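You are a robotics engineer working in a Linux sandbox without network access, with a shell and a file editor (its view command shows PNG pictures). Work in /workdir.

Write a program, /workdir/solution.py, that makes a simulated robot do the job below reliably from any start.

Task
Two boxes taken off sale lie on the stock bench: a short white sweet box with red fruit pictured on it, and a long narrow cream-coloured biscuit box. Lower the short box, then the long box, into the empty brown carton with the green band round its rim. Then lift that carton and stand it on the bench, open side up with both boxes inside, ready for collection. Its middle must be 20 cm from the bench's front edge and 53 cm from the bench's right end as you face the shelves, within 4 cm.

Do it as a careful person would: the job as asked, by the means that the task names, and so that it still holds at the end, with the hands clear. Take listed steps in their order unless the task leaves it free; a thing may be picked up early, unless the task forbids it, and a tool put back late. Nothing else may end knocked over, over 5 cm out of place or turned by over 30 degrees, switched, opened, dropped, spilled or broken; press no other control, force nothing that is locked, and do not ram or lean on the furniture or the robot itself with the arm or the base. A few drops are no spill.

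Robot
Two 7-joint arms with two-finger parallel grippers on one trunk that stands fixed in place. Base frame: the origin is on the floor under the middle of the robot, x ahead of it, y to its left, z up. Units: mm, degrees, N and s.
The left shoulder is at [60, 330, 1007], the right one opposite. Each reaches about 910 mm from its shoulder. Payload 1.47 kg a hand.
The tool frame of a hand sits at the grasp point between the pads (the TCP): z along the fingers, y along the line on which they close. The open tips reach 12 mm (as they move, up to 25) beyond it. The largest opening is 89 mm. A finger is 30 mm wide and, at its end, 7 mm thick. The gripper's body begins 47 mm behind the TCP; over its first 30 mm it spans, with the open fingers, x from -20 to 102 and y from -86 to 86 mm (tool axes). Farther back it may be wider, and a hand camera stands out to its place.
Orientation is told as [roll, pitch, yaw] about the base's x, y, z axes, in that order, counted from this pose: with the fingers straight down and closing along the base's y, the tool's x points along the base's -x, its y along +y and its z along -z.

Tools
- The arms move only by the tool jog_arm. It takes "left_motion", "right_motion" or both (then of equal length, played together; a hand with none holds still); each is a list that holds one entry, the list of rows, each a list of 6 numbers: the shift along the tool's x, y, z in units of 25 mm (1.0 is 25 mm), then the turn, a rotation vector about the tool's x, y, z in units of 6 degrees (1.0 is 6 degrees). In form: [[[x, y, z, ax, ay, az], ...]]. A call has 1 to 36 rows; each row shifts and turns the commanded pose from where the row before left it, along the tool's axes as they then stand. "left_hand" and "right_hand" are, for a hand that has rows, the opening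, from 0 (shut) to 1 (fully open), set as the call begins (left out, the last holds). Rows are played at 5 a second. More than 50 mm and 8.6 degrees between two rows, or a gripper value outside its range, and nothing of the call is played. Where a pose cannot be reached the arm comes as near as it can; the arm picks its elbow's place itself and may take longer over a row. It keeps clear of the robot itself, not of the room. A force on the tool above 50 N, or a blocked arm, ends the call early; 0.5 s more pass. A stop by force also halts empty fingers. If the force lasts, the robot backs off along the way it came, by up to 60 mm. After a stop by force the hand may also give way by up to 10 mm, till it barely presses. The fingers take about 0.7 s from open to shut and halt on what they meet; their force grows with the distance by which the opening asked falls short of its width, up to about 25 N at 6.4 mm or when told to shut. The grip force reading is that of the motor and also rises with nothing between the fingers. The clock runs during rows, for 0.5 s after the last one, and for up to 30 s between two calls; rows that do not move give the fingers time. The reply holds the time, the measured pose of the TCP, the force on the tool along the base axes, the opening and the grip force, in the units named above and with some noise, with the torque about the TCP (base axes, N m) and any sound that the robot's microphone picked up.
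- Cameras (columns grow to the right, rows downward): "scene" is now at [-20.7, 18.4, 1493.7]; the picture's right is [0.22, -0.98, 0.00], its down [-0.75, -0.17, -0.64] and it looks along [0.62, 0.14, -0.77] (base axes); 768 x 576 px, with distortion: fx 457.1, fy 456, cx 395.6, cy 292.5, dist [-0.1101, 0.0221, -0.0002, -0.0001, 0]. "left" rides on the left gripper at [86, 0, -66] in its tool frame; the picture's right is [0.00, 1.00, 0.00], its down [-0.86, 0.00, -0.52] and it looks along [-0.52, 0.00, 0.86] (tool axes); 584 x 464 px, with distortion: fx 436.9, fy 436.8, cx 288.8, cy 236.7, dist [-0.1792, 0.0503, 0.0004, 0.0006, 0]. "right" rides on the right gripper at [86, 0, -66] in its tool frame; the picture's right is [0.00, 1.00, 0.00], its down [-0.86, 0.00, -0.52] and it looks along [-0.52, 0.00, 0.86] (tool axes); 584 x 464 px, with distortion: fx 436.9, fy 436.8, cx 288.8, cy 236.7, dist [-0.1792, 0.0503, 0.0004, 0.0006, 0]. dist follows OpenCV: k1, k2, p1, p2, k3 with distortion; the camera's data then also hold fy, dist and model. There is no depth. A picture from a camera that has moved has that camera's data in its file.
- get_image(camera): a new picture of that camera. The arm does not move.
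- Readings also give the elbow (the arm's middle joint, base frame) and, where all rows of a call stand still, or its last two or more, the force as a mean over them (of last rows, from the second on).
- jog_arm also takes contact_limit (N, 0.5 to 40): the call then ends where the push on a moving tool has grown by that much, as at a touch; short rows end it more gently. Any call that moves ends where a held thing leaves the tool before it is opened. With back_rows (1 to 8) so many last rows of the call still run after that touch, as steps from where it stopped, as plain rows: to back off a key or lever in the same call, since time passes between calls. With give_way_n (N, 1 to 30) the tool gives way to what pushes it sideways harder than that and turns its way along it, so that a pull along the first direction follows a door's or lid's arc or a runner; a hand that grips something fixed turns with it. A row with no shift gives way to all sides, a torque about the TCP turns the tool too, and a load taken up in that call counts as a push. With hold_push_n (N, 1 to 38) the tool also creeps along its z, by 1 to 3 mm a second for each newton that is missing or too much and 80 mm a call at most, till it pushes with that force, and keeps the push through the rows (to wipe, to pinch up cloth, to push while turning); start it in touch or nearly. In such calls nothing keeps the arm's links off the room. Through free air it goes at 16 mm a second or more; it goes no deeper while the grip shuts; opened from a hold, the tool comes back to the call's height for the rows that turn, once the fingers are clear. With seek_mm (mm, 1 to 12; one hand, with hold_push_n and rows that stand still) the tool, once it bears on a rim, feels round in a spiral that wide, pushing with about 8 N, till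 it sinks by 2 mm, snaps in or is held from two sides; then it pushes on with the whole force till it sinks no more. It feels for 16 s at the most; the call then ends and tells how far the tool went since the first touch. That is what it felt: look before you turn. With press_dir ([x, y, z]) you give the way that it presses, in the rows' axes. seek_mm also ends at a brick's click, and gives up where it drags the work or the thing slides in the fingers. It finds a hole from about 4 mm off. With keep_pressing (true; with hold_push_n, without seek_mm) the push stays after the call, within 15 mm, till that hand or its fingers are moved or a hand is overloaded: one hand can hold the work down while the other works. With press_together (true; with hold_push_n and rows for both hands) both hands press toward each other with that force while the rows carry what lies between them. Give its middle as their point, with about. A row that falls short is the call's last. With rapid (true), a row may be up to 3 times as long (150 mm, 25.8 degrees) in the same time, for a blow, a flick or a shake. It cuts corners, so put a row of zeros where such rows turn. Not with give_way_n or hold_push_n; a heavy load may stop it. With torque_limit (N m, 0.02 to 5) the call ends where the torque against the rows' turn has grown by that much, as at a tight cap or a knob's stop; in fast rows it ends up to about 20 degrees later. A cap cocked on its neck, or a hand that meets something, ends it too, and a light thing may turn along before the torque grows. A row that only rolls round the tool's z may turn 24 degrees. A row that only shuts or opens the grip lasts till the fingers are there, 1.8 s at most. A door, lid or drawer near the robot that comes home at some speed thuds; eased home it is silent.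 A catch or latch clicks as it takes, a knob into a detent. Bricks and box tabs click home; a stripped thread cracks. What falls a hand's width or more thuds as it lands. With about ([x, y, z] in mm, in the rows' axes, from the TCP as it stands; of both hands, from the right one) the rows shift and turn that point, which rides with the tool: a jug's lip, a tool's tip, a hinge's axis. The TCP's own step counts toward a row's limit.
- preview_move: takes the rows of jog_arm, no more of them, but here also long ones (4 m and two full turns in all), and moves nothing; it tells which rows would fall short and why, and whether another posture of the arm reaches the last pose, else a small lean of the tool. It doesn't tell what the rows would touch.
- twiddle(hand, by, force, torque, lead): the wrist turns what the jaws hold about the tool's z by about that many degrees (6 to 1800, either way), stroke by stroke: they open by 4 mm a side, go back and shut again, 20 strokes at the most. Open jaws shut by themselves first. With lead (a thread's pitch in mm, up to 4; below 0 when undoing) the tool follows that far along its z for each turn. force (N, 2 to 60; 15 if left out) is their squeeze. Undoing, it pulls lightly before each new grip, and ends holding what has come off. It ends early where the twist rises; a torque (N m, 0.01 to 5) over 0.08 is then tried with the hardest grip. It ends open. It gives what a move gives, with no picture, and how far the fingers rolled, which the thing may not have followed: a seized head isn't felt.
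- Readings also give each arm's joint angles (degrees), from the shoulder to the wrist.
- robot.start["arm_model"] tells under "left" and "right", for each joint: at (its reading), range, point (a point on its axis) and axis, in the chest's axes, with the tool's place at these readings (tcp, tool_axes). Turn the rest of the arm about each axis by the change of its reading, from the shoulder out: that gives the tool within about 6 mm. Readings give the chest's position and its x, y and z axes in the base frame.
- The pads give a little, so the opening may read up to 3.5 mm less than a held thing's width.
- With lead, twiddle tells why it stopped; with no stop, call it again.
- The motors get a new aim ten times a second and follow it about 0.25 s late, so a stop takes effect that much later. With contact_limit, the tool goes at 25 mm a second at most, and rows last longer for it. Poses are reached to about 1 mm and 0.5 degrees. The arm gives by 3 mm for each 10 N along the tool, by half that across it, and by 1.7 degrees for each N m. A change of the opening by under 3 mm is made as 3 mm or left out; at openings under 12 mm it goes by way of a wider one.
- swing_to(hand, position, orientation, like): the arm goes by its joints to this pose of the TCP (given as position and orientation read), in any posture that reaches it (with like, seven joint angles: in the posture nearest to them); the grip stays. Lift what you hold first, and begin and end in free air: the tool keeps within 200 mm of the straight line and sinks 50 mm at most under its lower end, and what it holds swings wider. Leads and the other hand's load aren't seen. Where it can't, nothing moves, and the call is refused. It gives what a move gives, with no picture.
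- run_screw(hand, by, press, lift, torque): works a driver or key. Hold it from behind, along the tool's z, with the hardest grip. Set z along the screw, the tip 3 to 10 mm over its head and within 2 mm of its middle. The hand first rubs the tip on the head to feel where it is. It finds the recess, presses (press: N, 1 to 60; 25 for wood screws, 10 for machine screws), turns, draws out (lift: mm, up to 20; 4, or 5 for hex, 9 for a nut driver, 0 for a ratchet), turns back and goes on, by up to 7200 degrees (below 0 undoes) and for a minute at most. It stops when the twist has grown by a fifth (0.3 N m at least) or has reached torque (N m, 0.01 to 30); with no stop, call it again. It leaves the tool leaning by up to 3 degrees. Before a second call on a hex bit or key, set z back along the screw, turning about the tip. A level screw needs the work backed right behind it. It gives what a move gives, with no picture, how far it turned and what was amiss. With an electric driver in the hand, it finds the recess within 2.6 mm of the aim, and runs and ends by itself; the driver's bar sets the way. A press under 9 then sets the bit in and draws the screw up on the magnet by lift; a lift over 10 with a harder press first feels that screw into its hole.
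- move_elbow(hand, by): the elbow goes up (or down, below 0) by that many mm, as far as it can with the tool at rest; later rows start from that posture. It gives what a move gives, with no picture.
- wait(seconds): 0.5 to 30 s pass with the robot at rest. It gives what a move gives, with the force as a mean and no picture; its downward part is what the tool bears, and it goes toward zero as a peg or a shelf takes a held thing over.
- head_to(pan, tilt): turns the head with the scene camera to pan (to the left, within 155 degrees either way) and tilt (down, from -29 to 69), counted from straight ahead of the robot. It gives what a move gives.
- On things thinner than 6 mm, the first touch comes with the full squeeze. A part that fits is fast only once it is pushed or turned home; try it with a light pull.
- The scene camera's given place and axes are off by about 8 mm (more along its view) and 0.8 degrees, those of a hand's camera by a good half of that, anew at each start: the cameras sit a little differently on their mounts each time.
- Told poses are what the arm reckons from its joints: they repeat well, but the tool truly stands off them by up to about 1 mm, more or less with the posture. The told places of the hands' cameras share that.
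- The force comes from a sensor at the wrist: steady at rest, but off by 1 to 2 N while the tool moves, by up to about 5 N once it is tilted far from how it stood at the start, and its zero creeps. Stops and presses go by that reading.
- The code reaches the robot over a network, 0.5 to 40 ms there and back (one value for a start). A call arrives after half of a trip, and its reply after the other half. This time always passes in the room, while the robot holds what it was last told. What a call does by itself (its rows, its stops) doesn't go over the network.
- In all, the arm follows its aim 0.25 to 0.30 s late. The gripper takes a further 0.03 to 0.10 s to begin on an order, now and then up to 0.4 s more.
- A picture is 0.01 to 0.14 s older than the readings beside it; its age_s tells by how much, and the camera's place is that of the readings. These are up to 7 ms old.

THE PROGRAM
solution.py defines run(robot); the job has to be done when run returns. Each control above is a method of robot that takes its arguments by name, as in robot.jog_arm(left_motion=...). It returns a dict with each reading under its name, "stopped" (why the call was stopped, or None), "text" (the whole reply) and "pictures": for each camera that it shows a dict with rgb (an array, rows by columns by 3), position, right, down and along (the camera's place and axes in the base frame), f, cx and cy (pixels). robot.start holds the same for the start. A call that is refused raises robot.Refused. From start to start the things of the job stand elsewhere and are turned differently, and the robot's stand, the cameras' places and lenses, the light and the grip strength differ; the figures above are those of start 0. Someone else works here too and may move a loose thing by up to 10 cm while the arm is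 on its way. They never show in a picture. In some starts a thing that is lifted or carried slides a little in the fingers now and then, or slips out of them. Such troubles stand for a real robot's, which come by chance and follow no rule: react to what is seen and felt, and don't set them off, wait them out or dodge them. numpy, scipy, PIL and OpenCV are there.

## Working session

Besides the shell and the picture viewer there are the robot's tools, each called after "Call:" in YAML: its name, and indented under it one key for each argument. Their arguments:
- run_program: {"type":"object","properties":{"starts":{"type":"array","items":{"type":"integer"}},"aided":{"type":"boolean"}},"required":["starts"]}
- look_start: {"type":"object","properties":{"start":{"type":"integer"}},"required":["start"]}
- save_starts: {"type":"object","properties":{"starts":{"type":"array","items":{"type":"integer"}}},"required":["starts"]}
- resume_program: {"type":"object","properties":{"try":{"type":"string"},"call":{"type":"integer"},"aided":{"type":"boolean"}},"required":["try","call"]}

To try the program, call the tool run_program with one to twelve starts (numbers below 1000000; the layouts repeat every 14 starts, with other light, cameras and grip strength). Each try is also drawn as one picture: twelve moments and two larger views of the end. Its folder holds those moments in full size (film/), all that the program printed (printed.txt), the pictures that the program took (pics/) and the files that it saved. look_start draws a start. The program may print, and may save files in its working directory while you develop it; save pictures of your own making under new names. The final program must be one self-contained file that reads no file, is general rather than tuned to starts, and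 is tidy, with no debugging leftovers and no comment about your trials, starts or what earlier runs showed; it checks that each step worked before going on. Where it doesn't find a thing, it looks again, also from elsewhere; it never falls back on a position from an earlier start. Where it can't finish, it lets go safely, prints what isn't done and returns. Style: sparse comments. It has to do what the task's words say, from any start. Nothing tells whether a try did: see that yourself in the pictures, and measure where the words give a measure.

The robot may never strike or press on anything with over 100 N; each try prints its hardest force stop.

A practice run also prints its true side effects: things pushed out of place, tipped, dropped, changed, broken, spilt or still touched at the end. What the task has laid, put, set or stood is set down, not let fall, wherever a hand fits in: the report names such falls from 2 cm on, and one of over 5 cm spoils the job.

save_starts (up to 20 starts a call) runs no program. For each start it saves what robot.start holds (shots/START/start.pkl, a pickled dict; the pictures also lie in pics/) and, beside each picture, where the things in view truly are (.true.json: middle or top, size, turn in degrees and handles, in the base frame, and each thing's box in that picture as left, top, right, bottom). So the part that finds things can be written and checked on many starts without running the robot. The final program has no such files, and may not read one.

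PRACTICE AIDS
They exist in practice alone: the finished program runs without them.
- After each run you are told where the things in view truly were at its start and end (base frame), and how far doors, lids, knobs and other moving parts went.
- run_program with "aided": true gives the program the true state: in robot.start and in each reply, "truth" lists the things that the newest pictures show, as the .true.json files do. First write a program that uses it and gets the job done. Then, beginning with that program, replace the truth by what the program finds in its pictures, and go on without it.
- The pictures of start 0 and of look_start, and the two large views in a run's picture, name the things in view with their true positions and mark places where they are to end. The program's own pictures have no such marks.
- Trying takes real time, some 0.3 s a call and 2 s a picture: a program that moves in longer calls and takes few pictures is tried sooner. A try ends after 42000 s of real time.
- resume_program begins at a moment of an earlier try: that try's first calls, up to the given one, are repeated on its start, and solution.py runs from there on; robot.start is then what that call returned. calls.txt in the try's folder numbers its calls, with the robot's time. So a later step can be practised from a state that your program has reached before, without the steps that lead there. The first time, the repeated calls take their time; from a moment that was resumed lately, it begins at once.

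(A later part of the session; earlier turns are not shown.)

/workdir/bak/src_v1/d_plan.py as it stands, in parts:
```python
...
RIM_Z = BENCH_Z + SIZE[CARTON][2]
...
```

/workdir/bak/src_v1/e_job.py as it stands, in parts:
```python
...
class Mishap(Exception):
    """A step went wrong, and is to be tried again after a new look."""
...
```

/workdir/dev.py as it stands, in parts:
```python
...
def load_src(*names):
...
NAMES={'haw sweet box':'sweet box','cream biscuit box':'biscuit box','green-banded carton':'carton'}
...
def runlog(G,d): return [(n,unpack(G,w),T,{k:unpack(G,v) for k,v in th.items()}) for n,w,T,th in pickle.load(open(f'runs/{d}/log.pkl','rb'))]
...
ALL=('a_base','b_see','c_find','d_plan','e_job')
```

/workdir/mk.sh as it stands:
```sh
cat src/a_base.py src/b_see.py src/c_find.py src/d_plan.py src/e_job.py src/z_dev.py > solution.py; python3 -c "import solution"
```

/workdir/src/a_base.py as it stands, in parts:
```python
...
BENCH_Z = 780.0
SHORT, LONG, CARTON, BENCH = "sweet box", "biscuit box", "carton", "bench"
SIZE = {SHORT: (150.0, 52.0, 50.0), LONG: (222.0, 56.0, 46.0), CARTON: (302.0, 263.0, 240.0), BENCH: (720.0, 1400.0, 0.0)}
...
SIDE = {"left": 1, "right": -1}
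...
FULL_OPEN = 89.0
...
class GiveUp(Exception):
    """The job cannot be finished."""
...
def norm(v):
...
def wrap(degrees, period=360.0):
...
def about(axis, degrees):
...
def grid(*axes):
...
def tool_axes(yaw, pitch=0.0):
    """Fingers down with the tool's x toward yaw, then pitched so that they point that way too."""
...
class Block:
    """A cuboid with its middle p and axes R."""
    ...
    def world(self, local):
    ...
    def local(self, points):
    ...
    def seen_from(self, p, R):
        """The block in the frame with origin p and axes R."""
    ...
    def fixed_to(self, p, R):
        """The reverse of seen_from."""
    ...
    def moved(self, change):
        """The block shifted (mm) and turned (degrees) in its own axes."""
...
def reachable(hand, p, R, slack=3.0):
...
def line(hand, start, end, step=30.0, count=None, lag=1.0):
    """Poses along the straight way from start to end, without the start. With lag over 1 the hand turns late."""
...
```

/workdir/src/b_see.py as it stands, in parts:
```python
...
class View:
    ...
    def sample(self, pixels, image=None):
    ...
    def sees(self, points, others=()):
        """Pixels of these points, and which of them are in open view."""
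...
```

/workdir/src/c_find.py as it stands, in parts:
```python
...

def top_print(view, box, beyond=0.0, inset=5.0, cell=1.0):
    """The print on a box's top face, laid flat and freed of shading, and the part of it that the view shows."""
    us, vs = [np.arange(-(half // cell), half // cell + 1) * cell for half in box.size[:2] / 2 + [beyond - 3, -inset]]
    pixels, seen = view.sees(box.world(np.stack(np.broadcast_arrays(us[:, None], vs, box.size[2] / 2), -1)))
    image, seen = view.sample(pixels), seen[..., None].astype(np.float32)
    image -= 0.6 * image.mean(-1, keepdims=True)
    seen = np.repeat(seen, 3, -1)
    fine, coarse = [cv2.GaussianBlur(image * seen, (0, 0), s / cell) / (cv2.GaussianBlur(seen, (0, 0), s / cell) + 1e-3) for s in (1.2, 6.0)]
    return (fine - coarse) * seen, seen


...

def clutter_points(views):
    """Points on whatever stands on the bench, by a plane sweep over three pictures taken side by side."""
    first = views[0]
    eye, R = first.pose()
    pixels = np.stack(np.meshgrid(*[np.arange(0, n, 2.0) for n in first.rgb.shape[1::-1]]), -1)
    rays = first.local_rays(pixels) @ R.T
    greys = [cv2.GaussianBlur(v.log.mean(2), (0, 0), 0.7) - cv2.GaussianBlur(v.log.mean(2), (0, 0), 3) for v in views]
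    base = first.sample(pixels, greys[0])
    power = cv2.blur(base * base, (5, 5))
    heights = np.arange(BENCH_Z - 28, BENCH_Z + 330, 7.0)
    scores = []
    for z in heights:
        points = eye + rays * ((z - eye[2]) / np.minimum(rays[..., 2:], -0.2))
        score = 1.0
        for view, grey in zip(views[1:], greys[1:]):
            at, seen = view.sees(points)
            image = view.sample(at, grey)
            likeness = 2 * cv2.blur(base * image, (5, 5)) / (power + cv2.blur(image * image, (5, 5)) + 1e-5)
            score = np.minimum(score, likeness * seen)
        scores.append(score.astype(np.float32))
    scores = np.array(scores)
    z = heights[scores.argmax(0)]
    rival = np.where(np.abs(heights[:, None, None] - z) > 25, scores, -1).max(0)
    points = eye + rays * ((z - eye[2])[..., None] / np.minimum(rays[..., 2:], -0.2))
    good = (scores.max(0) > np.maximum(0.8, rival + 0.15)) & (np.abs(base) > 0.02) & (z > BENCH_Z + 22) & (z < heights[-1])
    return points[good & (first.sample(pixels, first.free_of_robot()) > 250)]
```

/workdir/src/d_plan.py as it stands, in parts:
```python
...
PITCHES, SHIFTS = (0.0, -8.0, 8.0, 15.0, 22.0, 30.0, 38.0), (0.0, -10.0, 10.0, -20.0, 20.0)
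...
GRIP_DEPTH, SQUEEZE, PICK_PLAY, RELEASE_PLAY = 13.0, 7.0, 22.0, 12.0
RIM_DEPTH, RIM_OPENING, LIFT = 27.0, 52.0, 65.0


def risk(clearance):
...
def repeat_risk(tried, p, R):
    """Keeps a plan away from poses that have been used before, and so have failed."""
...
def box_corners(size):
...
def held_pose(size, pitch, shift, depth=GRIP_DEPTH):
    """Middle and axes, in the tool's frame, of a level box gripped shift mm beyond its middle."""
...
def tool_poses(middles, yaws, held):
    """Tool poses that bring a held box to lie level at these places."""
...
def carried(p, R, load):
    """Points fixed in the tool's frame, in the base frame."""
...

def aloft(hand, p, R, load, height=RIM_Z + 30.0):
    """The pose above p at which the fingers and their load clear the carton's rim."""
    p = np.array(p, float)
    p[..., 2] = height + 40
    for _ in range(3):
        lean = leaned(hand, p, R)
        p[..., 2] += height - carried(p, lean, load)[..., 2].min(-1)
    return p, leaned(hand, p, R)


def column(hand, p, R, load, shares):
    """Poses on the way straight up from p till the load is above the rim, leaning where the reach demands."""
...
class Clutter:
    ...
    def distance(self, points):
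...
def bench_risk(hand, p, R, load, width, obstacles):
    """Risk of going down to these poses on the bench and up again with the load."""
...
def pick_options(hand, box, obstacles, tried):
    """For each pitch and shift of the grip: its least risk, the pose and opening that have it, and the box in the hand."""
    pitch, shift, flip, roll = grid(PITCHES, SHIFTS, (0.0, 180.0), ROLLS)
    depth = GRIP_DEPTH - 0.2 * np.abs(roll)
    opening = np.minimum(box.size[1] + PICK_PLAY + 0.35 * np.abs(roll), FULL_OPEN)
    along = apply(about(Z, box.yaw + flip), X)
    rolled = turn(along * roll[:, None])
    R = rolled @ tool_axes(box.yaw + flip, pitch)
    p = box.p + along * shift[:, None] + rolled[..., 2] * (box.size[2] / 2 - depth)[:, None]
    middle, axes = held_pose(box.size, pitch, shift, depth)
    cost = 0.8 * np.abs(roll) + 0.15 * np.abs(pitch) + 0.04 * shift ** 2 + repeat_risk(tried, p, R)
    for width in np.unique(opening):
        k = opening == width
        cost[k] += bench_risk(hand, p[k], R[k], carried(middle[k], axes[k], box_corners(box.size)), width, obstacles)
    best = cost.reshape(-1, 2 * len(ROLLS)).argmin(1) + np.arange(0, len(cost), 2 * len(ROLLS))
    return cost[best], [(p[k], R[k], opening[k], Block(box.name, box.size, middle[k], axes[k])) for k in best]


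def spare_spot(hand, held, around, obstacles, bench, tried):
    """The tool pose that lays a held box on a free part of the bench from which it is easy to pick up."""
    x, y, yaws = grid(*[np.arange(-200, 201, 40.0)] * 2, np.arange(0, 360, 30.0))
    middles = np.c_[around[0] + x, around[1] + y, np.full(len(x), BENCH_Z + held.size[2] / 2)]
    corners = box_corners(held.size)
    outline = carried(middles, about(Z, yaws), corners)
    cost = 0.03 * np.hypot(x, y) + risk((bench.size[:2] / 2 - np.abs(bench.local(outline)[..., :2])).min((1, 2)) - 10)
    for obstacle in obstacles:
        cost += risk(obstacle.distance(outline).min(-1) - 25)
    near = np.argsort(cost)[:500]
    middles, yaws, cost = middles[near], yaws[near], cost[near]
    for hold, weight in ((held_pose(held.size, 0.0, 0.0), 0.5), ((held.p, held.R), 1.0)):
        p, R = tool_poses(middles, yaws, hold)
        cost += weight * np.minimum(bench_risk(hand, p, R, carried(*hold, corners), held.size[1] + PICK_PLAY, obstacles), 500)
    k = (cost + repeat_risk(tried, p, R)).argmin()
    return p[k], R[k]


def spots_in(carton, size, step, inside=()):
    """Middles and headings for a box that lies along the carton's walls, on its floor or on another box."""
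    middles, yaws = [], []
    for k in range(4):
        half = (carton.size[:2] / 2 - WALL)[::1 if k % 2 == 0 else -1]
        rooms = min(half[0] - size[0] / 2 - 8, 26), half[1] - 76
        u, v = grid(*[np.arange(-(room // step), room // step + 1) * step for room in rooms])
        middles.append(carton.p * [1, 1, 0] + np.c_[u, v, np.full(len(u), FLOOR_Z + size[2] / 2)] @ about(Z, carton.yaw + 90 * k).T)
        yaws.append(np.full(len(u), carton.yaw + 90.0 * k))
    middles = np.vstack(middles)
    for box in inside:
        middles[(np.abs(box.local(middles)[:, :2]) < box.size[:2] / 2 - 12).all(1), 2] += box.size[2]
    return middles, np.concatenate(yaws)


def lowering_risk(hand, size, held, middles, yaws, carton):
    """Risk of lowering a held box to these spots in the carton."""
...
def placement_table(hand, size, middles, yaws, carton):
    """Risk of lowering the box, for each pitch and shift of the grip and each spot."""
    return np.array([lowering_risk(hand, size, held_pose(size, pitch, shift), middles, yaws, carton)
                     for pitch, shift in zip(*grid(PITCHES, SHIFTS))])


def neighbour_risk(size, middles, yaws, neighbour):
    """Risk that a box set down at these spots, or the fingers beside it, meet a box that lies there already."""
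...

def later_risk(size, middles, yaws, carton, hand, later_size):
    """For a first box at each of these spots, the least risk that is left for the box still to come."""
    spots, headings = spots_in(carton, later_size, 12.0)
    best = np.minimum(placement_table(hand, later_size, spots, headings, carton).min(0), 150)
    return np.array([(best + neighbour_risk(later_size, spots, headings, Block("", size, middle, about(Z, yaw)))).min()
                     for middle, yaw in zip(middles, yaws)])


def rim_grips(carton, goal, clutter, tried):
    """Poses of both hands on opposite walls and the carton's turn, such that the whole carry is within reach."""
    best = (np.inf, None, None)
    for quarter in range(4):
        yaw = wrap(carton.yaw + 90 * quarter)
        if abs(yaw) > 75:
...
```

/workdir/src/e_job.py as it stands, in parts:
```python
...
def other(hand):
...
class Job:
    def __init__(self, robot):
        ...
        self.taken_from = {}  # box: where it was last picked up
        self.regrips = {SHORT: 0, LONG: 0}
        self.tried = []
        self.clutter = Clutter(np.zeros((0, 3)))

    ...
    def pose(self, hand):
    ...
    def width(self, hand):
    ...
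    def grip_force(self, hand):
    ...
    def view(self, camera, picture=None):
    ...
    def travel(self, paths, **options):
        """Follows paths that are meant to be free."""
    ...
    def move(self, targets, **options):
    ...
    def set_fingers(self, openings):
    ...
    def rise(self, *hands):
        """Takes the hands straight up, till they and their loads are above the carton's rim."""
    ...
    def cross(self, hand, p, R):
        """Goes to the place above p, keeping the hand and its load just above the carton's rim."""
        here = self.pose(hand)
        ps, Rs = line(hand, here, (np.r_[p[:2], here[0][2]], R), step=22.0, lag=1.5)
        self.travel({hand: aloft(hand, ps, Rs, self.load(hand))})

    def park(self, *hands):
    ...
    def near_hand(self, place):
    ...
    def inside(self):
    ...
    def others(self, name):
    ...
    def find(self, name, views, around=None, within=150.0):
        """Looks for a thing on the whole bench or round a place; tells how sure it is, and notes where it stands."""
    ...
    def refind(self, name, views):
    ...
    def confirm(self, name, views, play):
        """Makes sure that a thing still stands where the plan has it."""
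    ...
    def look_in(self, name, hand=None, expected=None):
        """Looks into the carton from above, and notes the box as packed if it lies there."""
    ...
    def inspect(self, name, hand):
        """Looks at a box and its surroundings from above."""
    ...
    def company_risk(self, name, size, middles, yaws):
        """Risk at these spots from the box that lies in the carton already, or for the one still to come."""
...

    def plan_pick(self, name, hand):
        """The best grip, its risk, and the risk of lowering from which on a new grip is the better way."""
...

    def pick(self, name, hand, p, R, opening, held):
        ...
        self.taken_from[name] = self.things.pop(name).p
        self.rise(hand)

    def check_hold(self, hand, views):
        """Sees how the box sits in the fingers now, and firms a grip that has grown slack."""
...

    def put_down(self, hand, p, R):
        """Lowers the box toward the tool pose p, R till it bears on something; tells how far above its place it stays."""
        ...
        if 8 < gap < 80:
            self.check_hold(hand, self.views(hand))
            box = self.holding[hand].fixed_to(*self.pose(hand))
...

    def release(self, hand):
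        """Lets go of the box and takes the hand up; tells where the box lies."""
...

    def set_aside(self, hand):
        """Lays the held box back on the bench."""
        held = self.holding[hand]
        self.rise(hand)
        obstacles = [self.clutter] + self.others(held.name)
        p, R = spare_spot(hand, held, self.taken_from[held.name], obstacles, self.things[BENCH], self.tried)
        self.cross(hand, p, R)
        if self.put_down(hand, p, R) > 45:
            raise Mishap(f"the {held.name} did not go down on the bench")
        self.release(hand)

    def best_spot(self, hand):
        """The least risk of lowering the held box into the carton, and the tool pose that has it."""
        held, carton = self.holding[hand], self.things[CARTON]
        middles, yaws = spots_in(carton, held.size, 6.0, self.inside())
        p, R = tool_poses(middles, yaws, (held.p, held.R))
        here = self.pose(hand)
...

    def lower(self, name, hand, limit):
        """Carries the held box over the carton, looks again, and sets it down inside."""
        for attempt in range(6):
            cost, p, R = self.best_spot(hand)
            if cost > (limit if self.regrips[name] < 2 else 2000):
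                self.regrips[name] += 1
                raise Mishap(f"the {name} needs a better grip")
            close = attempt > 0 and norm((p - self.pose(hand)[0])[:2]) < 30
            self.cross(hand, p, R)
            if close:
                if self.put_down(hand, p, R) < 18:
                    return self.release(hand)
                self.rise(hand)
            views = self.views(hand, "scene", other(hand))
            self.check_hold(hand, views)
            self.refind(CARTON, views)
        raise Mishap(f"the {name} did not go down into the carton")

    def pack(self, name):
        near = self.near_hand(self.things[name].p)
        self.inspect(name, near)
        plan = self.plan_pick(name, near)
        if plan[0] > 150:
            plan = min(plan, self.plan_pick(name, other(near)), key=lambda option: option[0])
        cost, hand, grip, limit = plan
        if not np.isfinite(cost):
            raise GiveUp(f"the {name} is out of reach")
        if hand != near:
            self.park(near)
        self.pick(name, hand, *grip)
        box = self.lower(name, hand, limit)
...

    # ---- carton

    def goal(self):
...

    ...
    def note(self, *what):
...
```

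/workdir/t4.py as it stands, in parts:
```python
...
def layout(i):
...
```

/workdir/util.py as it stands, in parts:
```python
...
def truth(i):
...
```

View /workdir/view/a.png

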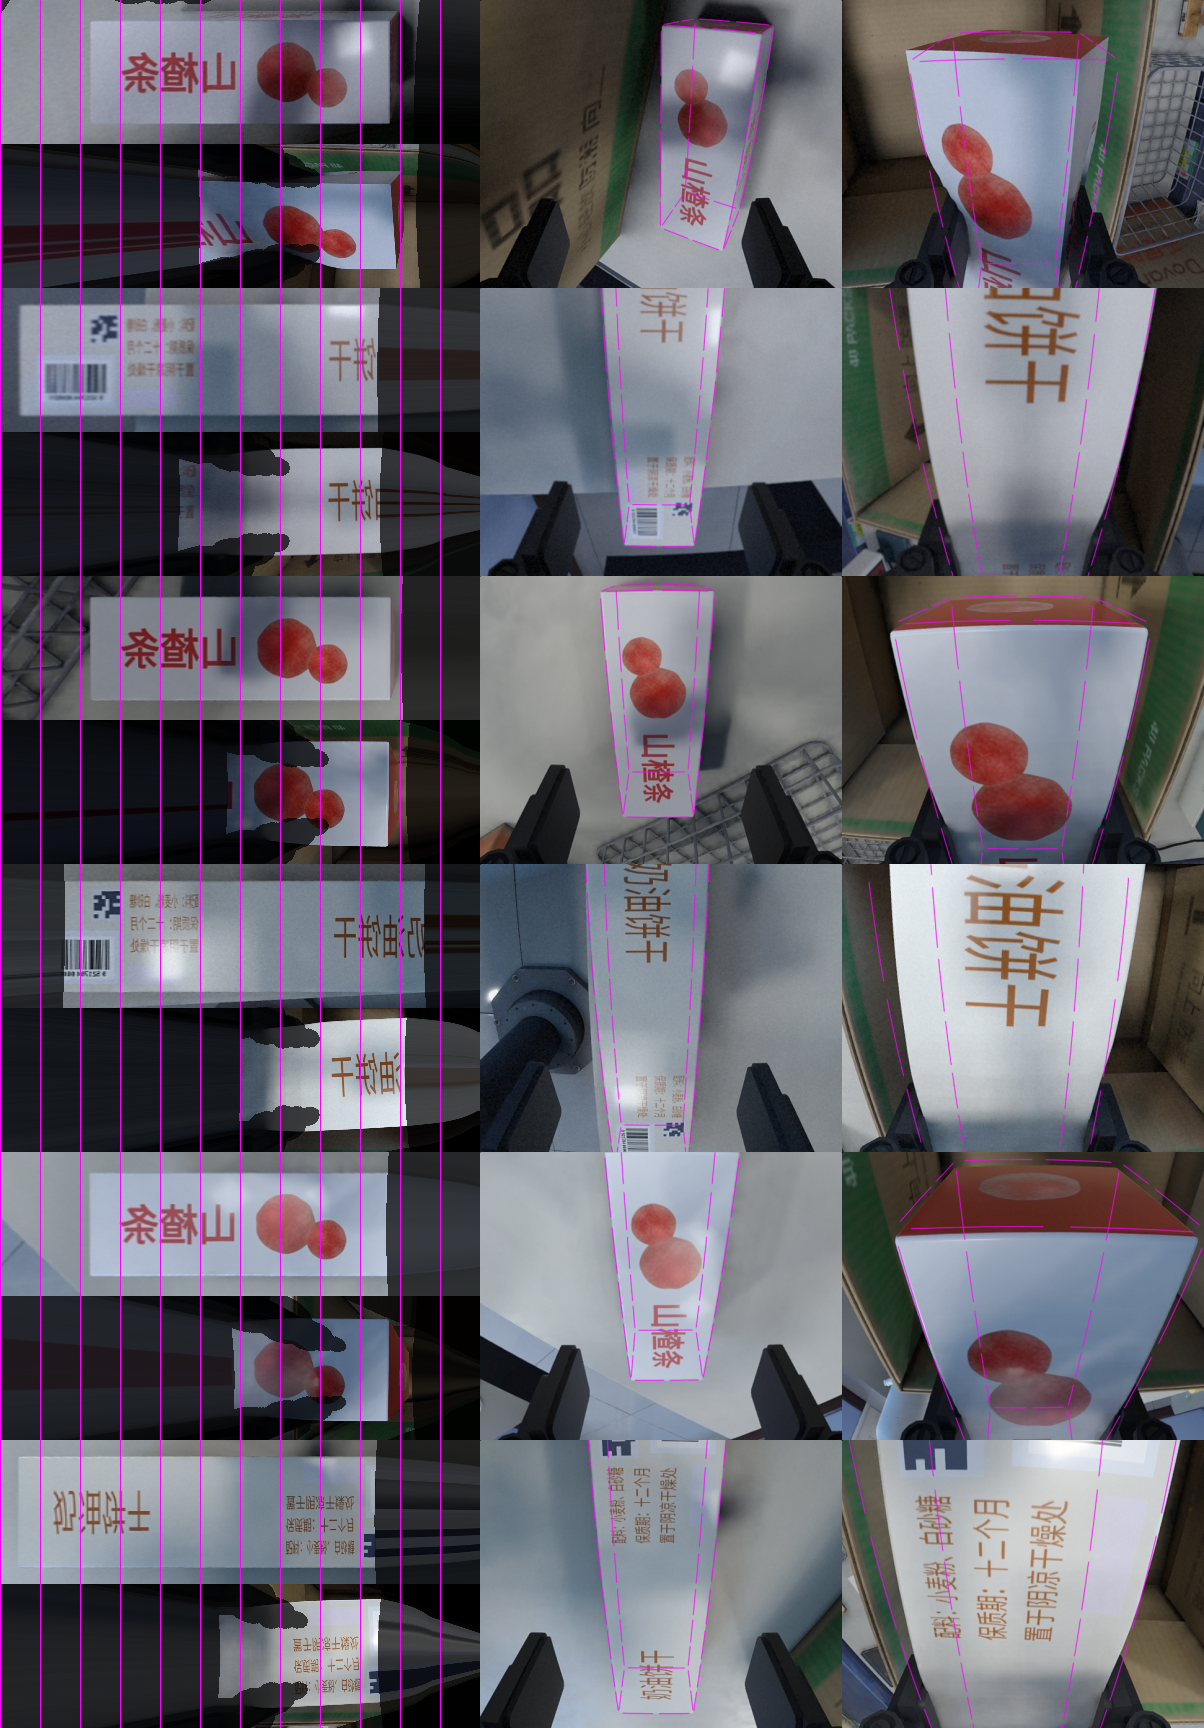

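```bash
cd /workdir && python3 - <<'EOF'
s=open('src/c_find.py').read()
a=s.index('def top_print'); b=s.index('def clutter_points')
new='''def top_print(view, box, beyond=0, inset=7):
    """The print on a box's top face at a pixel a millimetre, freed of shading, and the part that the view shows."""
    us, vs = [np.arange(-half, half + 1) for half in box.size[:2] // 2 + [beyond - 3, -inset]]
    pixels, seen = view.sees(box.world(np.stack(np.broadcast_arrays(us[:, None], vs, box.size[2] / 2), -1)))
    image, seen = view.sample(pixels), np.repeat(seen[..., None], 3, -1).astype(np.float32)
    image = (image - 0.7 * image.mean(-1, keepdims=True)) * seen
    fine, coarse = [cv2.GaussianBlur(image, (0, 0), s) / (cv2.GaussianBlur(seen, (0, 0), s) + 1e-3) for s in (1.2, 5.0)]
    return (fine - coarse) * seen, seen


def match_print(view, box, pattern, reach):
    """Slides the box lengthwise till its print lies on the one in the view; tells their likeness."""
    known, shown = pattern
    image, seen = [np.pad(a, ((0, 0), (3, 3), (0, 0))) for a in top_print(view, box, reach)]
    both, here, there = [cv2.matchTemplate(a, b, cv2.TM_CCORR) for a, b in ((image, known), (image ** 2, shown), (seen, known ** 2))]
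    floor = 0.1 * min((image ** 2).sum(), (known ** 2).sum()) + 0.05
    likeness = (both / np.sqrt((here + floor) * (there + floor))).max(1) - 0.002 * np.abs(np.arange(-reach, reach + 1))
    return box.moved(np.array([likeness.argmax() - reach, 0, 0, 0, 0, 0.0])), float(likeness.max())


def fit_held(view, box, tool, pattern):
    """Where a held box sits now: it can slide along the pads and turn about the line that they close on."""

    def trial(drop, angle):
        swing = about(tool[1][:, 1], angle)
        turned = Block(box.name, box.size, tool[0] + swing @ (box.p - drop * box.R[:, 2] - tool[0]), swing @ box.R)
        block, likeness = match_print(view, turned, pattern, 40)
        return likeness - 0.002 * (abs(drop) + abs(angle)), drop, angle, block

    best = max(map(trial, *grid(np.arange(-5, 26, 5.0), np.arange(-49, 50, 7.0))), key=lambda t: t[0])
    for step in (2.5, 1.2):
        drops, angles = grid(*[(-step, 0, step)] * 2)
        best = max(map(trial, best[1] + drops, best[2] + 1.4 * angles), key=lambda t: t[0])
    return best[3], best[0]


'''
open('src/c_find.py','w').write(s[:a]+new+s[b:])
EOF
cat > t8.py <<'EOF'
from dev import *
import sys
np.set_printoptions(precision=1,suppress=True)
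G=load_src(*ALL)
for d in sorted(glob.glob('runs/017*')):
    d=d[5:]; ref=None
    for n,w,T,th in runlog(G,d):
        if w[0]=='find' and len(w[4])==2 and w[1]!='carton': ref=(w[4][0],w[2]); nominal=None
        if w[0]=='held':
            v=w[5][0]; tool=v.hands[v.camera][:2]; t=time.time()
            if nominal is None:
                nominal=w[1]; box=nominal.fixed_to(*tool); rb=ref[1]
                if rb.R[:,0]@ref[0].hands[v.camera][1][:,0]<0: rb=rb.moved(np.array([0,0,0,0,0,180.]))
                b,q=G['match_print'](v,box,G['top_print'](ref[0],rb),100)
                print(d,n,b.name[:5],'grasp check',box.local(b.p),'q%.2f'%q)
                pat=G['top_print'](v,box)
            box=nominal.fixed_to(*tool)
            b,q=G['fit_held'](v,box,tool,pat); h=b.seen_from(*tool)
            tr=T[b.name]['centre']
            print('   ',n,nominal.p,'->',h.p,G['turn_of'](h.R@nominal.R.T)[1].round(1),'q%.2f'%q,'err',(b.p-tr)@b.R,'nom err',(box.p-tr)@b.R,'%.1fs'%(time.time()-t))
EOF
python3 t8.py
```

```text
017_start10 39 sweet grasp check [ 4. -0. -0.] q0.31
    39 [ 0.   0.  17.6] -> [-0.  -0.  17.6] 0.0 q0.89 err [-2.9  2.3  1.7] nom err [-2.9  2.3  1.7] 1.1s
    44 [ 0.   0.  17.6] -> [-1.  -0.  17.6] 0.0 q0.72 err [-3.7  2.5  1.8] nom err [-2.7  2.5  1.8] 1.1s
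017_start10 77 biscu grasp check [-1. -0.  0.] q0.61
    77 [20. -0. 10.] -> [20. -0. 10.] -0.0 q0.91 err [2.4 1.  1.9] nom err [2.4 1.  1.9] 1.4s
    82 [20. -0. 10.] -> [18.8 -0.  11.2] -7.0 q0.64 err [1.2 0.  3. ] nom err [2.3 0.  4.3] 1.4s
017_start10 132 biscu grasp check [0. 0. 0.] q0.63
    132 [20. -0. 10.] -> [20.  0. 10.] -0.0 q0.90 err [1.2 1.8 2.3] nom err [1.2 1.8 2.3] 1.4s
017_start10 184 biscu grasp check [0. 0. 0.] q0.58
    184 [20. -0. 10.] -> [20.  0. 10.] -0.0 q0.90 err [2.  1.  3.5] nom err [2.  1.  3.5] 1.4s
    188 [20. -0. 10.] -> [ 2. -0. 32.] -35.0 q0.52 err [  2.7   1.6 -10.6] nom err [ 4.8  1.6 17.7] 1.4s
    193 [20. -0. 10.] -> [ 4.9  0.  23.8] -43.7 q0.49 err [ 0.4  0.7 -1. ] nom err [ 1.7  0.7 19.4] 1.4s
    200 [20. -0. 10.] -> [ 2.4  0.  22.6] -50.7 q0.43 err [-0.1  0.4  0.7] nom err [ 1.3  0.4 22.3] 1.4s
    205 [20. -0. 10.] -> [ 1.6  0.  26.5] -49.0 q0.47 err [ 1.7  0.9 -3.1] nom err [ 1.4  0.9 21.6] 1.4s
    228 [20. -0. 10.] -> [14.2  0.  16.9] -19.2 q0.35 err [ 2.2  0.9 -1.4] nom err [5.4 0.9 7. ] 1.4s
017_start11 73 sweet grasp check [-2.  0.  0.] q0.79
    73 [ 0.  0. 12.] -> [ 0.  0. 12.] 0.0 q0.90 err [0.1 0.8 0.4] nom err [0.1 0.8 0.4] 1.1s
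017_start11 109 biscu grasp check [ 1. -0. -0.] q0.69
    109 [-1.4  0.   9.9] -> [-1.4 -0.   9.9] 0.0 q0.91 err [-1.2 -0.3  2.6] nom err [-1.2 -0.3  2.6] 1.4s
017_start12 39 sweet grasp check [ 4.  0. -0.] q0.74
    39 [-11.8   0.   11.9] -> [-11.8  -0.   11.9] -0.0 q0.91 err [-1.   2.1  0.5] nom err [-1.   2.1  0.5] 1.1s
017_start12 109 biscu grasp check [ 2. -0. -0.] q0.52
    109 [10. -0. 10.] -> [10. -0. 10.] 0.0 q0.90 err [-1.  -0.3  2.1] nom err [-1.  -0.3  2.1] 1.4s
    114 [10. -0. 10.] -> [10. -0. 10.] -0.0 q0.88 err [-0.7 -1.   3.1] nom err [-0.7 -1.   3.1] 1.4s
    119 [10. -0. 10.] -> [10. -0. 10.] 0.0 q0.88 err [-1.  -1.3  2.7] nom err [-1.  -1.3  2.7] 1.4s
017_start13 39 sweet grasp check [ 1.  0. -0.] q0.79
    39 [ 0.  0. 12.] -> [-0. -0. 12.] 0.0 q0.90 err [ 1.3 -0.   0.6] nom err [ 1.3 -0.   0.6] 1.1s
017_start13 76 biscu grasp check [0. 0. 0.] q0.51
    76 [-1.4  0.   9.9] -> [-1.4 -0.   9.9] 0.0 q0.91 err [-0.5  0.8  2.9] nom err [-0.5  0.8  2.9] 1.5s
017_start2 39 sweet grasp check [-1.  0.  0.] q0.72
    39 [ 0.  0. 12.] -> [ 0. -0. 12.] 0.0 q0.85 err [-1.  0.  0.] nom err [-1.  0.  0.] 1.1s
017_start2 75 biscu grasp check [1. 0. 0.] q0.67
    75 [10. -0. 10.] -> [10.  0. 10.] -0.0 q0.91 err [-0.7 -0.2  0.9] nom err [-0.7 -0.2  0.9] 1.4s
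017_start4 39 sweet grasp check [-2. -0. -0.] q0.75
    39 [ 0.  0. 12.] -> [ 0.  0. 12.] 0.0 q0.88 err [ 0.4 -0.4 -0. ] nom err [ 0.4 -0.4 -0. ] 1.1s
017_start4 76 biscu grasp check [-1. -0. -0.] q0.72
    76 [-1.4  0.   9.9] -> [-1.4 -0.   9.9] -0.0 q0.91 err [-0.2  0.1  1.1] nom err [-0.2  0.1  1.1] 1.4s
017_start6 39 sweet grasp check [2. 0. 0.] q0.76
    39 [ 0.  0. 12.] -> [-0.  0. 12.] 0.0 q0.91 err [0.4 0.5 1.1] nom err [0.4 0.5 1.1] 1.1s
017_start6 75 biscu grasp check [0. 0. 0.] q0.77
    75 [-1.4  0.   9.9] -> [-1.4 -0.   9.9] 0.0 q0.91 err [0.2 0.1 1.4] nom err [0.2 0.1 1.4] 1.4s
017_start8 39 sweet grasp check [-1. -0. -0.] q0.66
    39 [ 1.7  0.  11.9] -> [-2.5  0.  13.7] -1.8 q0.82 err [-3.1  0.8 -0.9] nom err [1.3 0.8 0.4] 1.1s
017_start8 109 biscu grasp check [ 3. -0.  0.] q0.69
    109 [10. -0. 10.] -> [10. -0. 10.] 0.0 q0.90 err [-1.9  0.1  2. ] nom err [-1.9  0.1  2. ] 1.4s
017_start9 39 sweet grasp check [ 2. -0. -0.] q0.64
    39 [ 0.  0. 12.] -> [ 0. -0. 12.] 0.0 q0.90 err [-0.5 -0.3  0.5] nom err [-0.5 -0.3  0.5] 1.1s
017_start9 76 biscu grasp check [0. 0. 0.] q0.58
    76 [10. -0. 10.] -> [10. -0. 10.] 0.0 q0.90 err [ 0.6 -0.   1.5] nom err [ 0.6 -0.   1.5] 1.4s
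```

```bash
cd /workdir && cat t4.py
```

```text
from dev import *
import sys
np.set_printoptions(precision=1,suppress=True,linewidth=200)
G=load_src(*ALL); globals().update(G)
BX={0:(767,-50),1:(767,0),2:(817,-50),3:(767,0),4:(717,-50),5:(767,-100),6:(767,0),7:(767,-50),8:(717,0),9:(767,-100),10:(767,-50),11:(817,0),12:(767,-50),13:(767,-50)}
def layout(i):
    T={NAMES.get(k,k):v for k,v in util.truth(i).items()}
    return {n:Block(n,SIZE[n],T[n]['centre'],about(Z,T[n]['yaw']+(0 if n==LONG else 90))) for n in(SHORT,LONG,CARTON)}
class R: start={}
def plan(i,W):
    job=Job(R); job.things=dict(W); job.things[BENCH]=Block(BENCH,SIZE[BENCH],(BX[i][0],BX[i][1]+20,780),np.eye(3)); notes=[]; job.note=lambda *w:notes.append(w); out=''
    for name in (SHORT,LONG):
        near=job.near_hand(job.things[name].p); cost,hand,(p,Rr,op,held),limit=job.plan_pick(name,near); w=notes[-1]
        if not np.isfinite(cost): return out+' NO PICK'
        job.pose=lambda h:(p,Rr); job.holding={hand:held}; job.things.pop(name)
        c,p2,R2=job.best_spot(hand); s=notes[-1]; relay=c>limit
        if relay: job.holding={hand:Block(name,held.size,*held_pose(held.size,0.,0.))}; held=job.holding[hand]; c,p2,R2=job.best_spot(hand); s=notes[-1]
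        out+=' | %s pick %3.0f p%2d s%3d r%2d place %3.0f uv%s %4.0f%s'%(hand[0],w[2],*w[5],round((op-held.size[1]-22)/.35),c,s[2][:2].round(),s[3],' RELAY' if relay else '')
        cc=job.things[CARTON]; job.packed[name]=held.fixed_to(p2,R2).seen_from(cc.p,cc.R)
    cost,grips,spin=rim_grips(W[CARTON],job.goal(),job.clutter,[])
    return out+' | carry %.0f spin %s'%(cost,spin)
if __name__=='__main__':
  for i in range(14):
    t0=time.time(); print('%2d'%i,plan(i,layout(i)),round(time.time()-t0,1))
```

```bash
cd /workdir && nproc && python3 t4.py && cat > t10.py <<'EOF'
from t4 import *
for i in range(14):
    W=layout(i); c=W[CARTON]; out='%2d carton %s %.0f '%(i,c.p[:2],wrap(c.yaw,180))
    for name in (LONG,):
        out+=' box %s %.0f'%(W[name].p[:2],wrap(W[name].yaw,180))
        for hand in SIDE:
            m,y=spots_in(c,W[name].size,12.0)
            t=placement_table(hand,W[name].size,m,y,c).min(1).reshape(len(PITCHES),len(SHIFTS)).min(0)
            out+=' | %s %s'%(hand[0],np.minimum(t,999).round())
    print(out)
EOF
python3 t10.py
```

```text
2
 0  | r pick   1 p 0 s  0 r 0 place  50 uv[-48. -12.]   90 | l pick   2 p 8 s  0 r 0 place  30 uv[42. -0.]  -90 | carry 3 spin 0.0 2.9
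 1  | r pick   5 p 8 s  0 r 0 place  49 uv[-48.   0.]  -90 | l pick   2 p 8 s  0 r 0 place  29 uv[42. -0.]  -90 | carry 3 spin 0.0 2.4
 2  | r pick   1 p 0 s  0 r 0 place  59 uv[-54.   6.]  -90 | l pick   2 p 8 s  0 r 0 place  29 uv[42. -0.]   90 | carry 6 spin 0.0 2.7
 3  | r pick   2 p 8 s  0 r 0 place  55 uv[54.  6.]   90 | l pick   3 p15 s  0 r 0 place  24 uv[-42.   0.]  -90 | carry 2 spin 0.0 2.6
 4  | r pick   1 p 0 s  0 r 0 place  46 uv[48. 12.]  -90 | l pick   2 p 8 s  0 r 0 place  29 uv[-42.   0.]   90 | carry 1 spin 0.0 3.0
 5  | r pick   7 p 0 s  0 r 7 place  50 uv[48.  6.]  -90 | l pick   2 p 8 s  0 r 0 place  30 uv[-42.   0.]  -90 | carry 7 spin 0.0 2.5
 6  | r pick   1 p 0 s  0 r 0 place  59 uv[54.  6.]  -90 | l pick   3 p15 s  0 r 0 place  27 uv[-42.   0.]  -90 | carry 4 spin 0.0 2.6
 7  | r pick   1 p 0 s  0 r 0 place  60 uv[54.  6.]  -90 | l pick   2 p 8 s  0 r 0 place  29 uv[-42.   0.]  -90 | carry 4 spin 0.0 2.7
 8  | r pick   2 p-8 s  0 r 0 place  46 uv[42. 24.]  -90 | l pick   5 p 8 s  0 r 0 place  38 uv[-48.  -0.]   90 | carry 2 spin 0.0 2.4
 9  | r pick   1 p 0 s  0 r 0 place  49 uv[-48. -12.]   90 | l pick   6 p 0 s-10 r 0 place  36 uv[48.  0.]   90 | carry 7 spin 0.0 2.7
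10  | r pick  34 p 0 s  0 r28 place  92 uv[ 42. -12.]   90 | l pick  17 p 0 s-20 r 0 place  78 uv[-54.  -0.]  -90 | carry 4 spin 0.0 2.0
11  | r pick   1 p 0 s  0 r 0 place  59 uv[54.  6.]  -90 | l pick   2 p 8 s  0 r 0 place  27 uv[-42.  -0.]  -90 | carry 5 spin 0.0 2.7
12  | r pick  23 p 8 s 10 r 7 place  48 uv[-48.  -6.]   90 | l pick   5 p 0 s-10 r 0 place  35 uv[48. -0.]  -90 | carry 4 spin 0.0 2.8
13  | r pick   1 p 0 s  0 r 0 place  48 uv[-42.  12.]  -90 | l pick   2 p 8 s  0 r 0 place  40 uv[48. -0.]  -90 | carry 3 spin 0.0 2.8
 0 carton [606.  53.] -74  box [557. 414.] 80 | l [3. 3. 3. 3. 4.] | r [5. 5. 5. 5. 9.]
 1 carton [610.  92.] -17  box [452. 470.] 75 | l [3. 2. 7. 1. 8.] | r [ 7.  6. 11.  7. 11.]
 2 carton [620.  -5.] 1  box [721. 300.] -2 | l [4. 4. 5. 4. 5.] | r [4. 4. 4. 4. 5.]
 3 carton [556.  91.] 3  box [571. 365.] 18 | l [2. 2. 2. 2. 6.] | r [4. 4. 5. 4. 5.]
 4 carton [458.  29.] 87  box [405. 397.] -87 | l [3. 3. 3. 3. 4.] | r [2. 2. 2. 2. 2.]
 5 carton [562. -29.] -26  box [487. 327.] 35 | l [ 3.  3.  7.  2. 11.] | r [4. 4. 4. 4. 4.]
 6 carton [628.  90.] 11  box [555. 411.] 62 | l [3. 3. 3. 3. 4.] | r [ 8.  7. 12. 10. 14.]
 7 carton [618. -14.] 0  box [644. 251.] -31 | l [4. 4. 5. 4. 5.] | r [4. 4. 4. 4. 5.]
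 8 carton [550. -10.] -25  box [605. 269.] 1 | l [ 3.  3.  7.  1. 11.] | r [4. 4. 4. 4. 5.]
 9 carton [589. -94.] 63  box [499. 211.] 22 | l [5. 5. 8. 5. 9.] | r [2. 2. 2. 2. 3.]
10 carton [ 663. -132.] -1  box [504. 345.] -5 | l [221. 103. 158.  77. 123.] | r [ 3.  4.  7.  3. 12.]
11 carton [612.   1.] 13  box [775. 326.] 24 | l [4. 4. 4. 4. 5.] | r [ 4.  4.  7.  3. 12.]
12 carton [627. -10.] 78  box [507. 323.] -78 | l [5. 5. 5. 5. 8.] | r [5. 5. 5. 5. 6.]
13 carton [615.  29.] -84  box [525. 417.] -42 | l [4. 4. 5. 5. 6.] | r [5. 5. 7. 5. 9.]
```

```bash
cd /workdir && python3 - <<'EOF'
import re
def sub(path,old,new):
    s=open(path).read(); assert s.count(old)==1,(path,old,s.count(old)); open(path,'w').write(s.replace(old,new))
def between(path,a,b,new):
    s=open(path).read(); i=s.index(a); j=s.index(b,i); open(path,'w').write(s[:i]+new+s[j:])
C,D,E='src/c_find.py','src/d_plan.py','src/e_job.py'
sub(C,'''        swing = about(tool[1][:, 1], angle)
        turned = Block(box.name, box.size, tool[0] + swing @ (box.p - drop * box.R[:, 2] - tool[0]), swing @ box.R)''',
'''        swing = about(across, angle)
        turned = Block(box.name, box.size, origin + swing @ (box.p - origin + drop * np.cross(box.R[:, 0], across)), swing @ box.R)''')
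sub(C,'''the line that they close on."""

    def trial''','''the line that they close on."""
    origin, across = tool[0], tool[1][:, 1]

    def trial''')
sub(D,'RIM_DEPTH, RIM_OPENING, LIFT = 27.0, 52.0, 65.0','RIM_DEPTH, RIM_OPENING, LIFT = 27.0, 52.0, 65.0\nREGRIP_RISK = 60.0')
sub(D,'height=RIM_Z + 30.0','height=RIM_Z + 38.0')
sub(D,'0.04 * shift ** 2','0.1 * shift ** 2')
sub(D,'''    middle, axes = held_pose(box.size, pitch, shift, depth)
''','''    middle, axes = held_pose(box.size, pitch, shift, depth)
    axes = axes @ about(X, np.clip(roll, -7, 7) - roll)  # the pads square a box up by a few degrees only
''')
between(D,'def spare_spot','def spots_in','''def spare_spot(hand, next_hand, held, around, obstacles, bench, tried):
    """The tool pose that lays a held box on a free part of the bench from which next_hand can easily pick it up."""
    x, y, yaws = grid(*[np.arange(-320, 321, 32.0)] * 2, np.arange(0, 360, 30.0))
    middles = np.c_[around[0] + x, around[1] + y, np.full(len(x), BENCH_Z + held.size[2] / 2)]
    corners = box_corners(held.size)
    outline = carried(middles, about(Z, yaws), corners)
    stages = ((next_hand, held_pose(held.size, 0.0, 0.0), 0.5), (hand, (held.p, held.R), 1.0))
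    cost = 0.05 * np.hypot(x, y) + risk((bench.size[:2] / 2 - np.abs(bench.local(outline)[..., :2])).min((1, 2)) - 10)
    cost += sum(risk(obstacle.distance(outline).min(-1) - 25) for obstacle in obstacles)
    cost += sum(500 * weight * ~reachable(arm, *tool_poses(middles, yaws, hold)) for arm, hold, weight in stages)
    near = np.argsort(cost)[:500]
    middles, yaws, cost = middles[near], yaws[near], cost[near]
    for arm, hold, weight in stages:
        p, R = tool_poses(middles, yaws, hold)
        cost += weight * np.minimum(bench_risk(arm, p, R, carried(*hold, corners), held.size[1] + PICK_PLAY, obstacles), 500)
    k = (cost + repeat_risk(tried, p, R)).argmin()
    return p[k], R[k]


''')
between(D,'def later_risk','def rim_grips','''def later_risk(size, middles, yaws, carton, near_hand, later_size):
    """For a first box at each of these spots, the least risk that is left for the box still to come."""
    spots, headings = spots_in(carton, later_size, 12.0)
    best = np.min([placement_table(hand, later_size, spots, headings, carton).min(0) + REGRIP_RISK * (hand != near_hand)
                   for hand in SIDE], 0).clip(0, 200)
    return np.array([(best + neighbour_risk(later_size, spots, headings, Block("", size, middle, about(Z, yaw)))).min()
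                     for middle, yaw in zip(middles, yaws)])


''')
sub(D,'''lowering_risk(hand, size, held_pose(size, pitch, shift), middles, yaws, carton)
''','''lowering_risk(hand, size, held_pose(size, pitch, shift), middles, yaws, carton) + 0.05 * shift ** 2
''')
sub(D,'0.1 * shift ** 2 + repeat','0.05 * shift ** 2 + repeat')

sub(E,'''        self.regrips = {SHORT: 0, LONG: 0}
''','''        self.first_hold = self.next_hand = None
        self.regrips = {SHORT: 0, LONG: 0}
''')
sub(E,'''        here = self.pose(hand)
        ps, Rs = line(hand, here, (np.r_''','''        self.rise(hand)
        here = self.pose(hand)
        ps, Rs = line(hand, here, (np.r_''')
between(E,'    def plan_pick','    def put_down','''    def plan_pick(self, name):
        """The best hand and grip, and the risk of lowering from which on a new grip is the better way."""
        box, carton = self.things[name], self.things[CARTON]
        middles, yaws = spots_in(carton, box.size, 12.0, self.inside())
        company = self.company_risk(name, box.size, middles, yaws)
        lowering = {hand: (placement_table(hand, box.size, middles, yaws, carton) + company).min(1) for hand in SIDE}
        limit = min(table.min() for table in lowering.values()) + REGRIP_RISK
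        plans = []
        for hand in SIDE:
            cost, grips = pick_options(hand, box, [self.clutter] + self.others(name), self.tried)
            total = cost + np.minimum(lowering[hand], limit + 15.0) + 20.0 * (hand != self.near_hand(box.p))
            plans.append((total.min(), hand, grips[total.argmin()]))
            self.note("plan", hand, cost[total.argmin()], lowering[hand][total.argmin()], limit, [a[total.argmin()] for a in grid(PITCHES, SHIFTS)], plans[-1][2][2])
        total, hand, grip = min(plans, key=lambda plan: plan[0])
        if not np.isfinite(total):
            raise GiveUp(f"the {name} is out of reach")
        self.next_hand = hand if lowering[hand].min() < limit - 20.0 else other(hand)
        return hand, grip, limit

    def pick(self, name, hand, p, R, opening, held):
        ps, Rs = column(hand, p, R, held.world(box_corners(held.size)), np.linspace(1, 0, 16))
        self.tried.append((p, R))
        self.move({hand: (ps[0] + 30 * Z, Rs[0])}, **{hand + "_hand": float(opening / FULL_OPEN)})
        self.travel({hand: (ps[:12], Rs[:12])}, contact_limit=5.0)
        views = self.views(hand, "scene")
        self.confirm(name, views, 9.0)
        self.travel({hand: (ps[12:], Rs[12:])}, contact_limit=3.0)
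        self.set_fingers({hand: held.size[1] - SQUEEZE})
        if self.grip_force(hand) < 3.0:
            self.set_fingers({hand: held.size[1] - SQUEEZE - 3.0})
        if self.grip_force(hand) < 1.2:
            raise Mishap(f"the fingers missed the {name}")
        view, box = self.views(hand)[0], held.fixed_to(*self.pose(hand))
        seen, likeness = match_print(view, box, top_print(views[0], held.fixed_to(p, R)), 100)
        self.note("grasped", box.local(seen.p), likeness * 100, [view])
        if likeness > 0.4 and norm(seen.p - box.p) > 12:
            raise Mishap(f"the {name} has been moved")
        self.holding[hand], self.first_hold = held, (held, top_print(view, box))
        self.taken_from[name] = self.things.pop(name).p
        self.rise(hand)

    def check_hold(self, hand):
        """Firms a grip that has grown slack, and sees how the box sits in the fingers now."""
        held, pattern = self.first_hold
        if self.grip_force(hand) < 3.0 and self.width(hand) > held.size[1] - SQUEEZE - 2.0:
            self.set_fingers({hand: held.size[1] - SQUEEZE - 4.0})
        if self.grip_force(hand) < 0.6:
            del self.holding[hand]
            raise Mishap(f"the {held.name} slipped out of the fingers")
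        view, tool = self.views(hand)[0], self.pose(hand)
        box, likeness = fit_held(view, held.fixed_to(*tool), tool, pattern)
        self.note("held", held, box.seen_from(*tool), box, likeness, [view])
        if likeness > 0.3:
            self.holding[hand] = box.seen_from(*tool)

''')
sub(E,'self.check_hold(hand, self.views(hand))','self.check_hold(hand)')
between(E,'    def set_aside','    def best_spot','''    def set_aside(self, hand):
        """Lays the held box back on the bench."""
        name = self.holding[hand].name
        self.rise(hand)
        for _ in range(2):
            self.check_hold(hand)
            self.find(CARTON, self.views("scene", other(hand)), self.things[CARTON].p)
            p, R = spare_spot(hand, self.next_hand, self.holding[hand], self.taken_from[name],
                              [self.clutter] + self.others(name), self.things[BENCH], self.tried)
            self.cross(hand, p, R)
        if self.put_down(hand, p, R) > 30:
            raise Mishap(f"the {name} did not go down on the bench")
        box = self.release(hand)
        self.things[name] = Block(name, box.size, np.r_[box.p[:2], BENCH_Z + box.size[2] / 2], about(Z, box.yaw))

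''')
between(E,'    def lower(','    # ---- carton','''    def lower(self, name, hand, limit):
        """Carries the held box over the carton, looks again, and sets it down inside."""
        for attempt in range(6):
            self.check_hold(hand)
            if attempt:
                self.refind(CARTON, self.views(hand, "scene", other(hand)))
            cost, p, R = self.best_spot(hand)
            if cost > (limit if self.regrips[name] < 2 else 2000):
                self.regrips[name] += 1
                raise Mishap(f"the {name} needs a better grip")
            close = attempt > 0 and norm((p - self.pose(hand)[0])[:2]) < 30
            self.cross(hand, p, R)
            if close:
                if self.put_down(hand, p, R) < 18:
                    return self.release(hand)
                self.rise(hand)
        raise Mishap(f"the {name} did not go down into the carton")

    def pack(self, name):
        near = self.near_hand(self.things[name].p)
        self.inspect(name, near)
        hand, grip, limit = self.plan_pick(name)
        if hand != near:
            self.park(near)
        self.pick(name, hand, *grip)
        box = self.lower(name, hand, limit)
        if not self.look_in(name, hand, box):
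            raise Mishap(f"the {name} is not to be seen in the carton")

''')
EOF
cat > t4.py <<'EOF'
from dev import *
import sys
np.set_printoptions(precision=1,suppress=True,linewidth=200)
G=load_src(*ALL); globals().update(G)
BX={0:(767,-50),1:(767,0),2:(817,-50),3:(767,0),4:(717,-50),5:(767,-100),6:(767,0),7:(767,-50),8:(717,0),9:(767,-100),10:(767,-50),11:(817,0),12:(767,-50),13:(767,-50)}
def layout(i):
    T={NAMES.get(k,k):v for k,v in util.truth(i).items()}
    return {n:Block(n,SIZE[n],T[n]['centre'],about(Z,T[n]['yaw']+(0 if n==LONG else 90))) for n in(SHORT,LONG,CARTON)}
class R: start={}
def plan(i,W):
    job=Job(R); job.things=dict(W); job.things[BENCH]=Block(BENCH,SIZE[BENCH],(BX[i][0],BX[i][1]+20,780),np.eye(3)); notes=[]; job.note=lambda *w:notes.append(w); out=''
    for name in (SHORT,LONG):
      for rep in range(3):
        try: hand,(p,Rr,op,held),limit=job.plan_pick(name)
        except GiveUp: return out+' NO PICK'
        w=[n for n in notes[-2:] if n[1]==hand][0]
        job.pose=lambda h:(p,Rr); job.holding={hand:held}; was=job.things.pop(name)
        c,p2,R2=job.best_spot(hand); s=notes[-1]
        out+=' | %s pick %3.0f p%2d s%3d r%2d'%(hand[0],w[2],*w[5],round((op-held.size[1]-22)/.35))
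        if c>limit and rep<2:
            p2,R2=spare_spot(hand,job.next_hand,held,was.p,[job.clutter]+job.others(name),job.things[BENCH],[])
            b=job.things[name]=held.fixed_to(p2,R2); out+=' (%.0f>%.0f) ASIDE %s %.0f'%(c,limit,b.p[:2].round(),b.yaw); continue
        out+=' place %3.0f uv%s %4.0f'%(c,s[2][:2].round(),s[3])
        cc=job.things[CARTON]; job.packed[name]=held.fixed_to(p2,R2).seen_from(cc.p,cc.R); break
    cost,grips,spin=rim_grips(W[CARTON],job.goal(),job.clutter,[])
    return out+' | carry %.0f spin %s'%(cost,spin)
if __name__=='__main__':
  for i in range(14):
    t0=time.time(); print('%2d'%i,plan(i,layout(i)),round(time.time()-t0,1))
EOF
python3 t4.py; python3 -c "
from t4 import *
b=Block('',(1,1,1),(0,0,0),np.eye(3)); R=tool_axes(0.); print(np.cross(b.R[:,0],R[:,1]))"
```

```text
 0  | r pick   1 p 0 s  0 r 0 place  51 uv[-48. -12.]   90 | l pick   2 p 8 s  0 r 0 place  31 uv[42. -0.]  -90 | carry 3 spin 0.0 5.4
 1  | r pick   5 p 8 s  0 r 0 place  49 uv[-48.   0.]  -90 | l pick   2 p 8 s  0 r 0 place  29 uv[42. -0.]  -90 | carry 3 spin 0.0 4.5
 2  | r pick   1 p 0 s  0 r 0 place  64 uv[-54.   6.]  -90 | l pick   2 p 8 s  0 r 0 place  29 uv[42. -0.]   90 | carry 6 spin 0.0 5.1
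 3  | r pick   2 p 8 s  0 r 0 place  55 uv[54.  6.]   90 | l pick   3 p15 s  0 r 0 place  24 uv[-42.   0.]  -90 | carry 2 spin 0.0 5.1
 4  | r pick   1 p 0 s  0 r 0 place  46 uv[48. 12.]  -90 | l pick   2 p 8 s  0 r 0 place  29 uv[-42.   0.]   90 | carry 1 spin 0.0 5.7
 5  | r pick   7 p 0 s  0 r 7 place  50 uv[48.  6.]  -90 | l pick   2 p 8 s  0 r 0 place  30 uv[-42.   0.]  -90 | carry 7 spin 0.0 5.1
 6  | r pick   1 p 0 s  0 r 0 place  61 uv[54.  6.]  -90 | l pick   3 p15 s  0 r 0 place  27 uv[-42.   0.]  -90 | carry 4 spin 0.0 4.8
 7  | r pick   1 p 0 s  0 r 0 place  64 uv[54.  6.]  -90 | l pick   2 p 8 s  0 r 0 place  29 uv[-42.   0.]  -90 | carry 4 spin 0.0 5.1
 8  | r pick   2 p-8 s  0 r 0 place  47 uv[42. 24.]  -90 | l pick   5 p 8 s  0 r 0 place  38 uv[-48.  -0.]   90 | carry 2 spin 0.0 5.1
 9  | r pick   1 p 0 s  0 r 0 place  55 uv[-48. -12.]   90 | l pick   7 p 0 s-10 r 0 place  37 uv[48.  0.]   90 | carry 7 spin 0.0 5.1
10  | r pick  32 p 0 s  0 r28 place  87 uv[-66. -18.]   90 | r pick  25 p15 s  0 r21 place  56 uv[66.  0.]  -90 | carry 4 spin 0.0 3.9
11  | r pick   1 p 0 s  0 r 0 place  63 uv[54.  6.]  -90 | l pick   2 p 8 s  0 r 0 place  28 uv[-42.  -0.]  -90 | carry 5 spin 0.0 4.8
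12  | r pick  23 p 8 s 10 r 7 place  54 uv[-48.  -6.]   90 | l pick   6 p 0 s-10 r 0 place  35 uv[48. -0.]  -90 | carry 4 spin 0.0 5.1
13  | r pick   1 p 0 s  0 r 0 place  49 uv[-42.  12.]  -90 | l pick   2 p 8 s  0 r 0 place  40 uv[48. -0.]  -90 | carry 3 spin 0.0 5.2
[ 0. -0. -1.]
```

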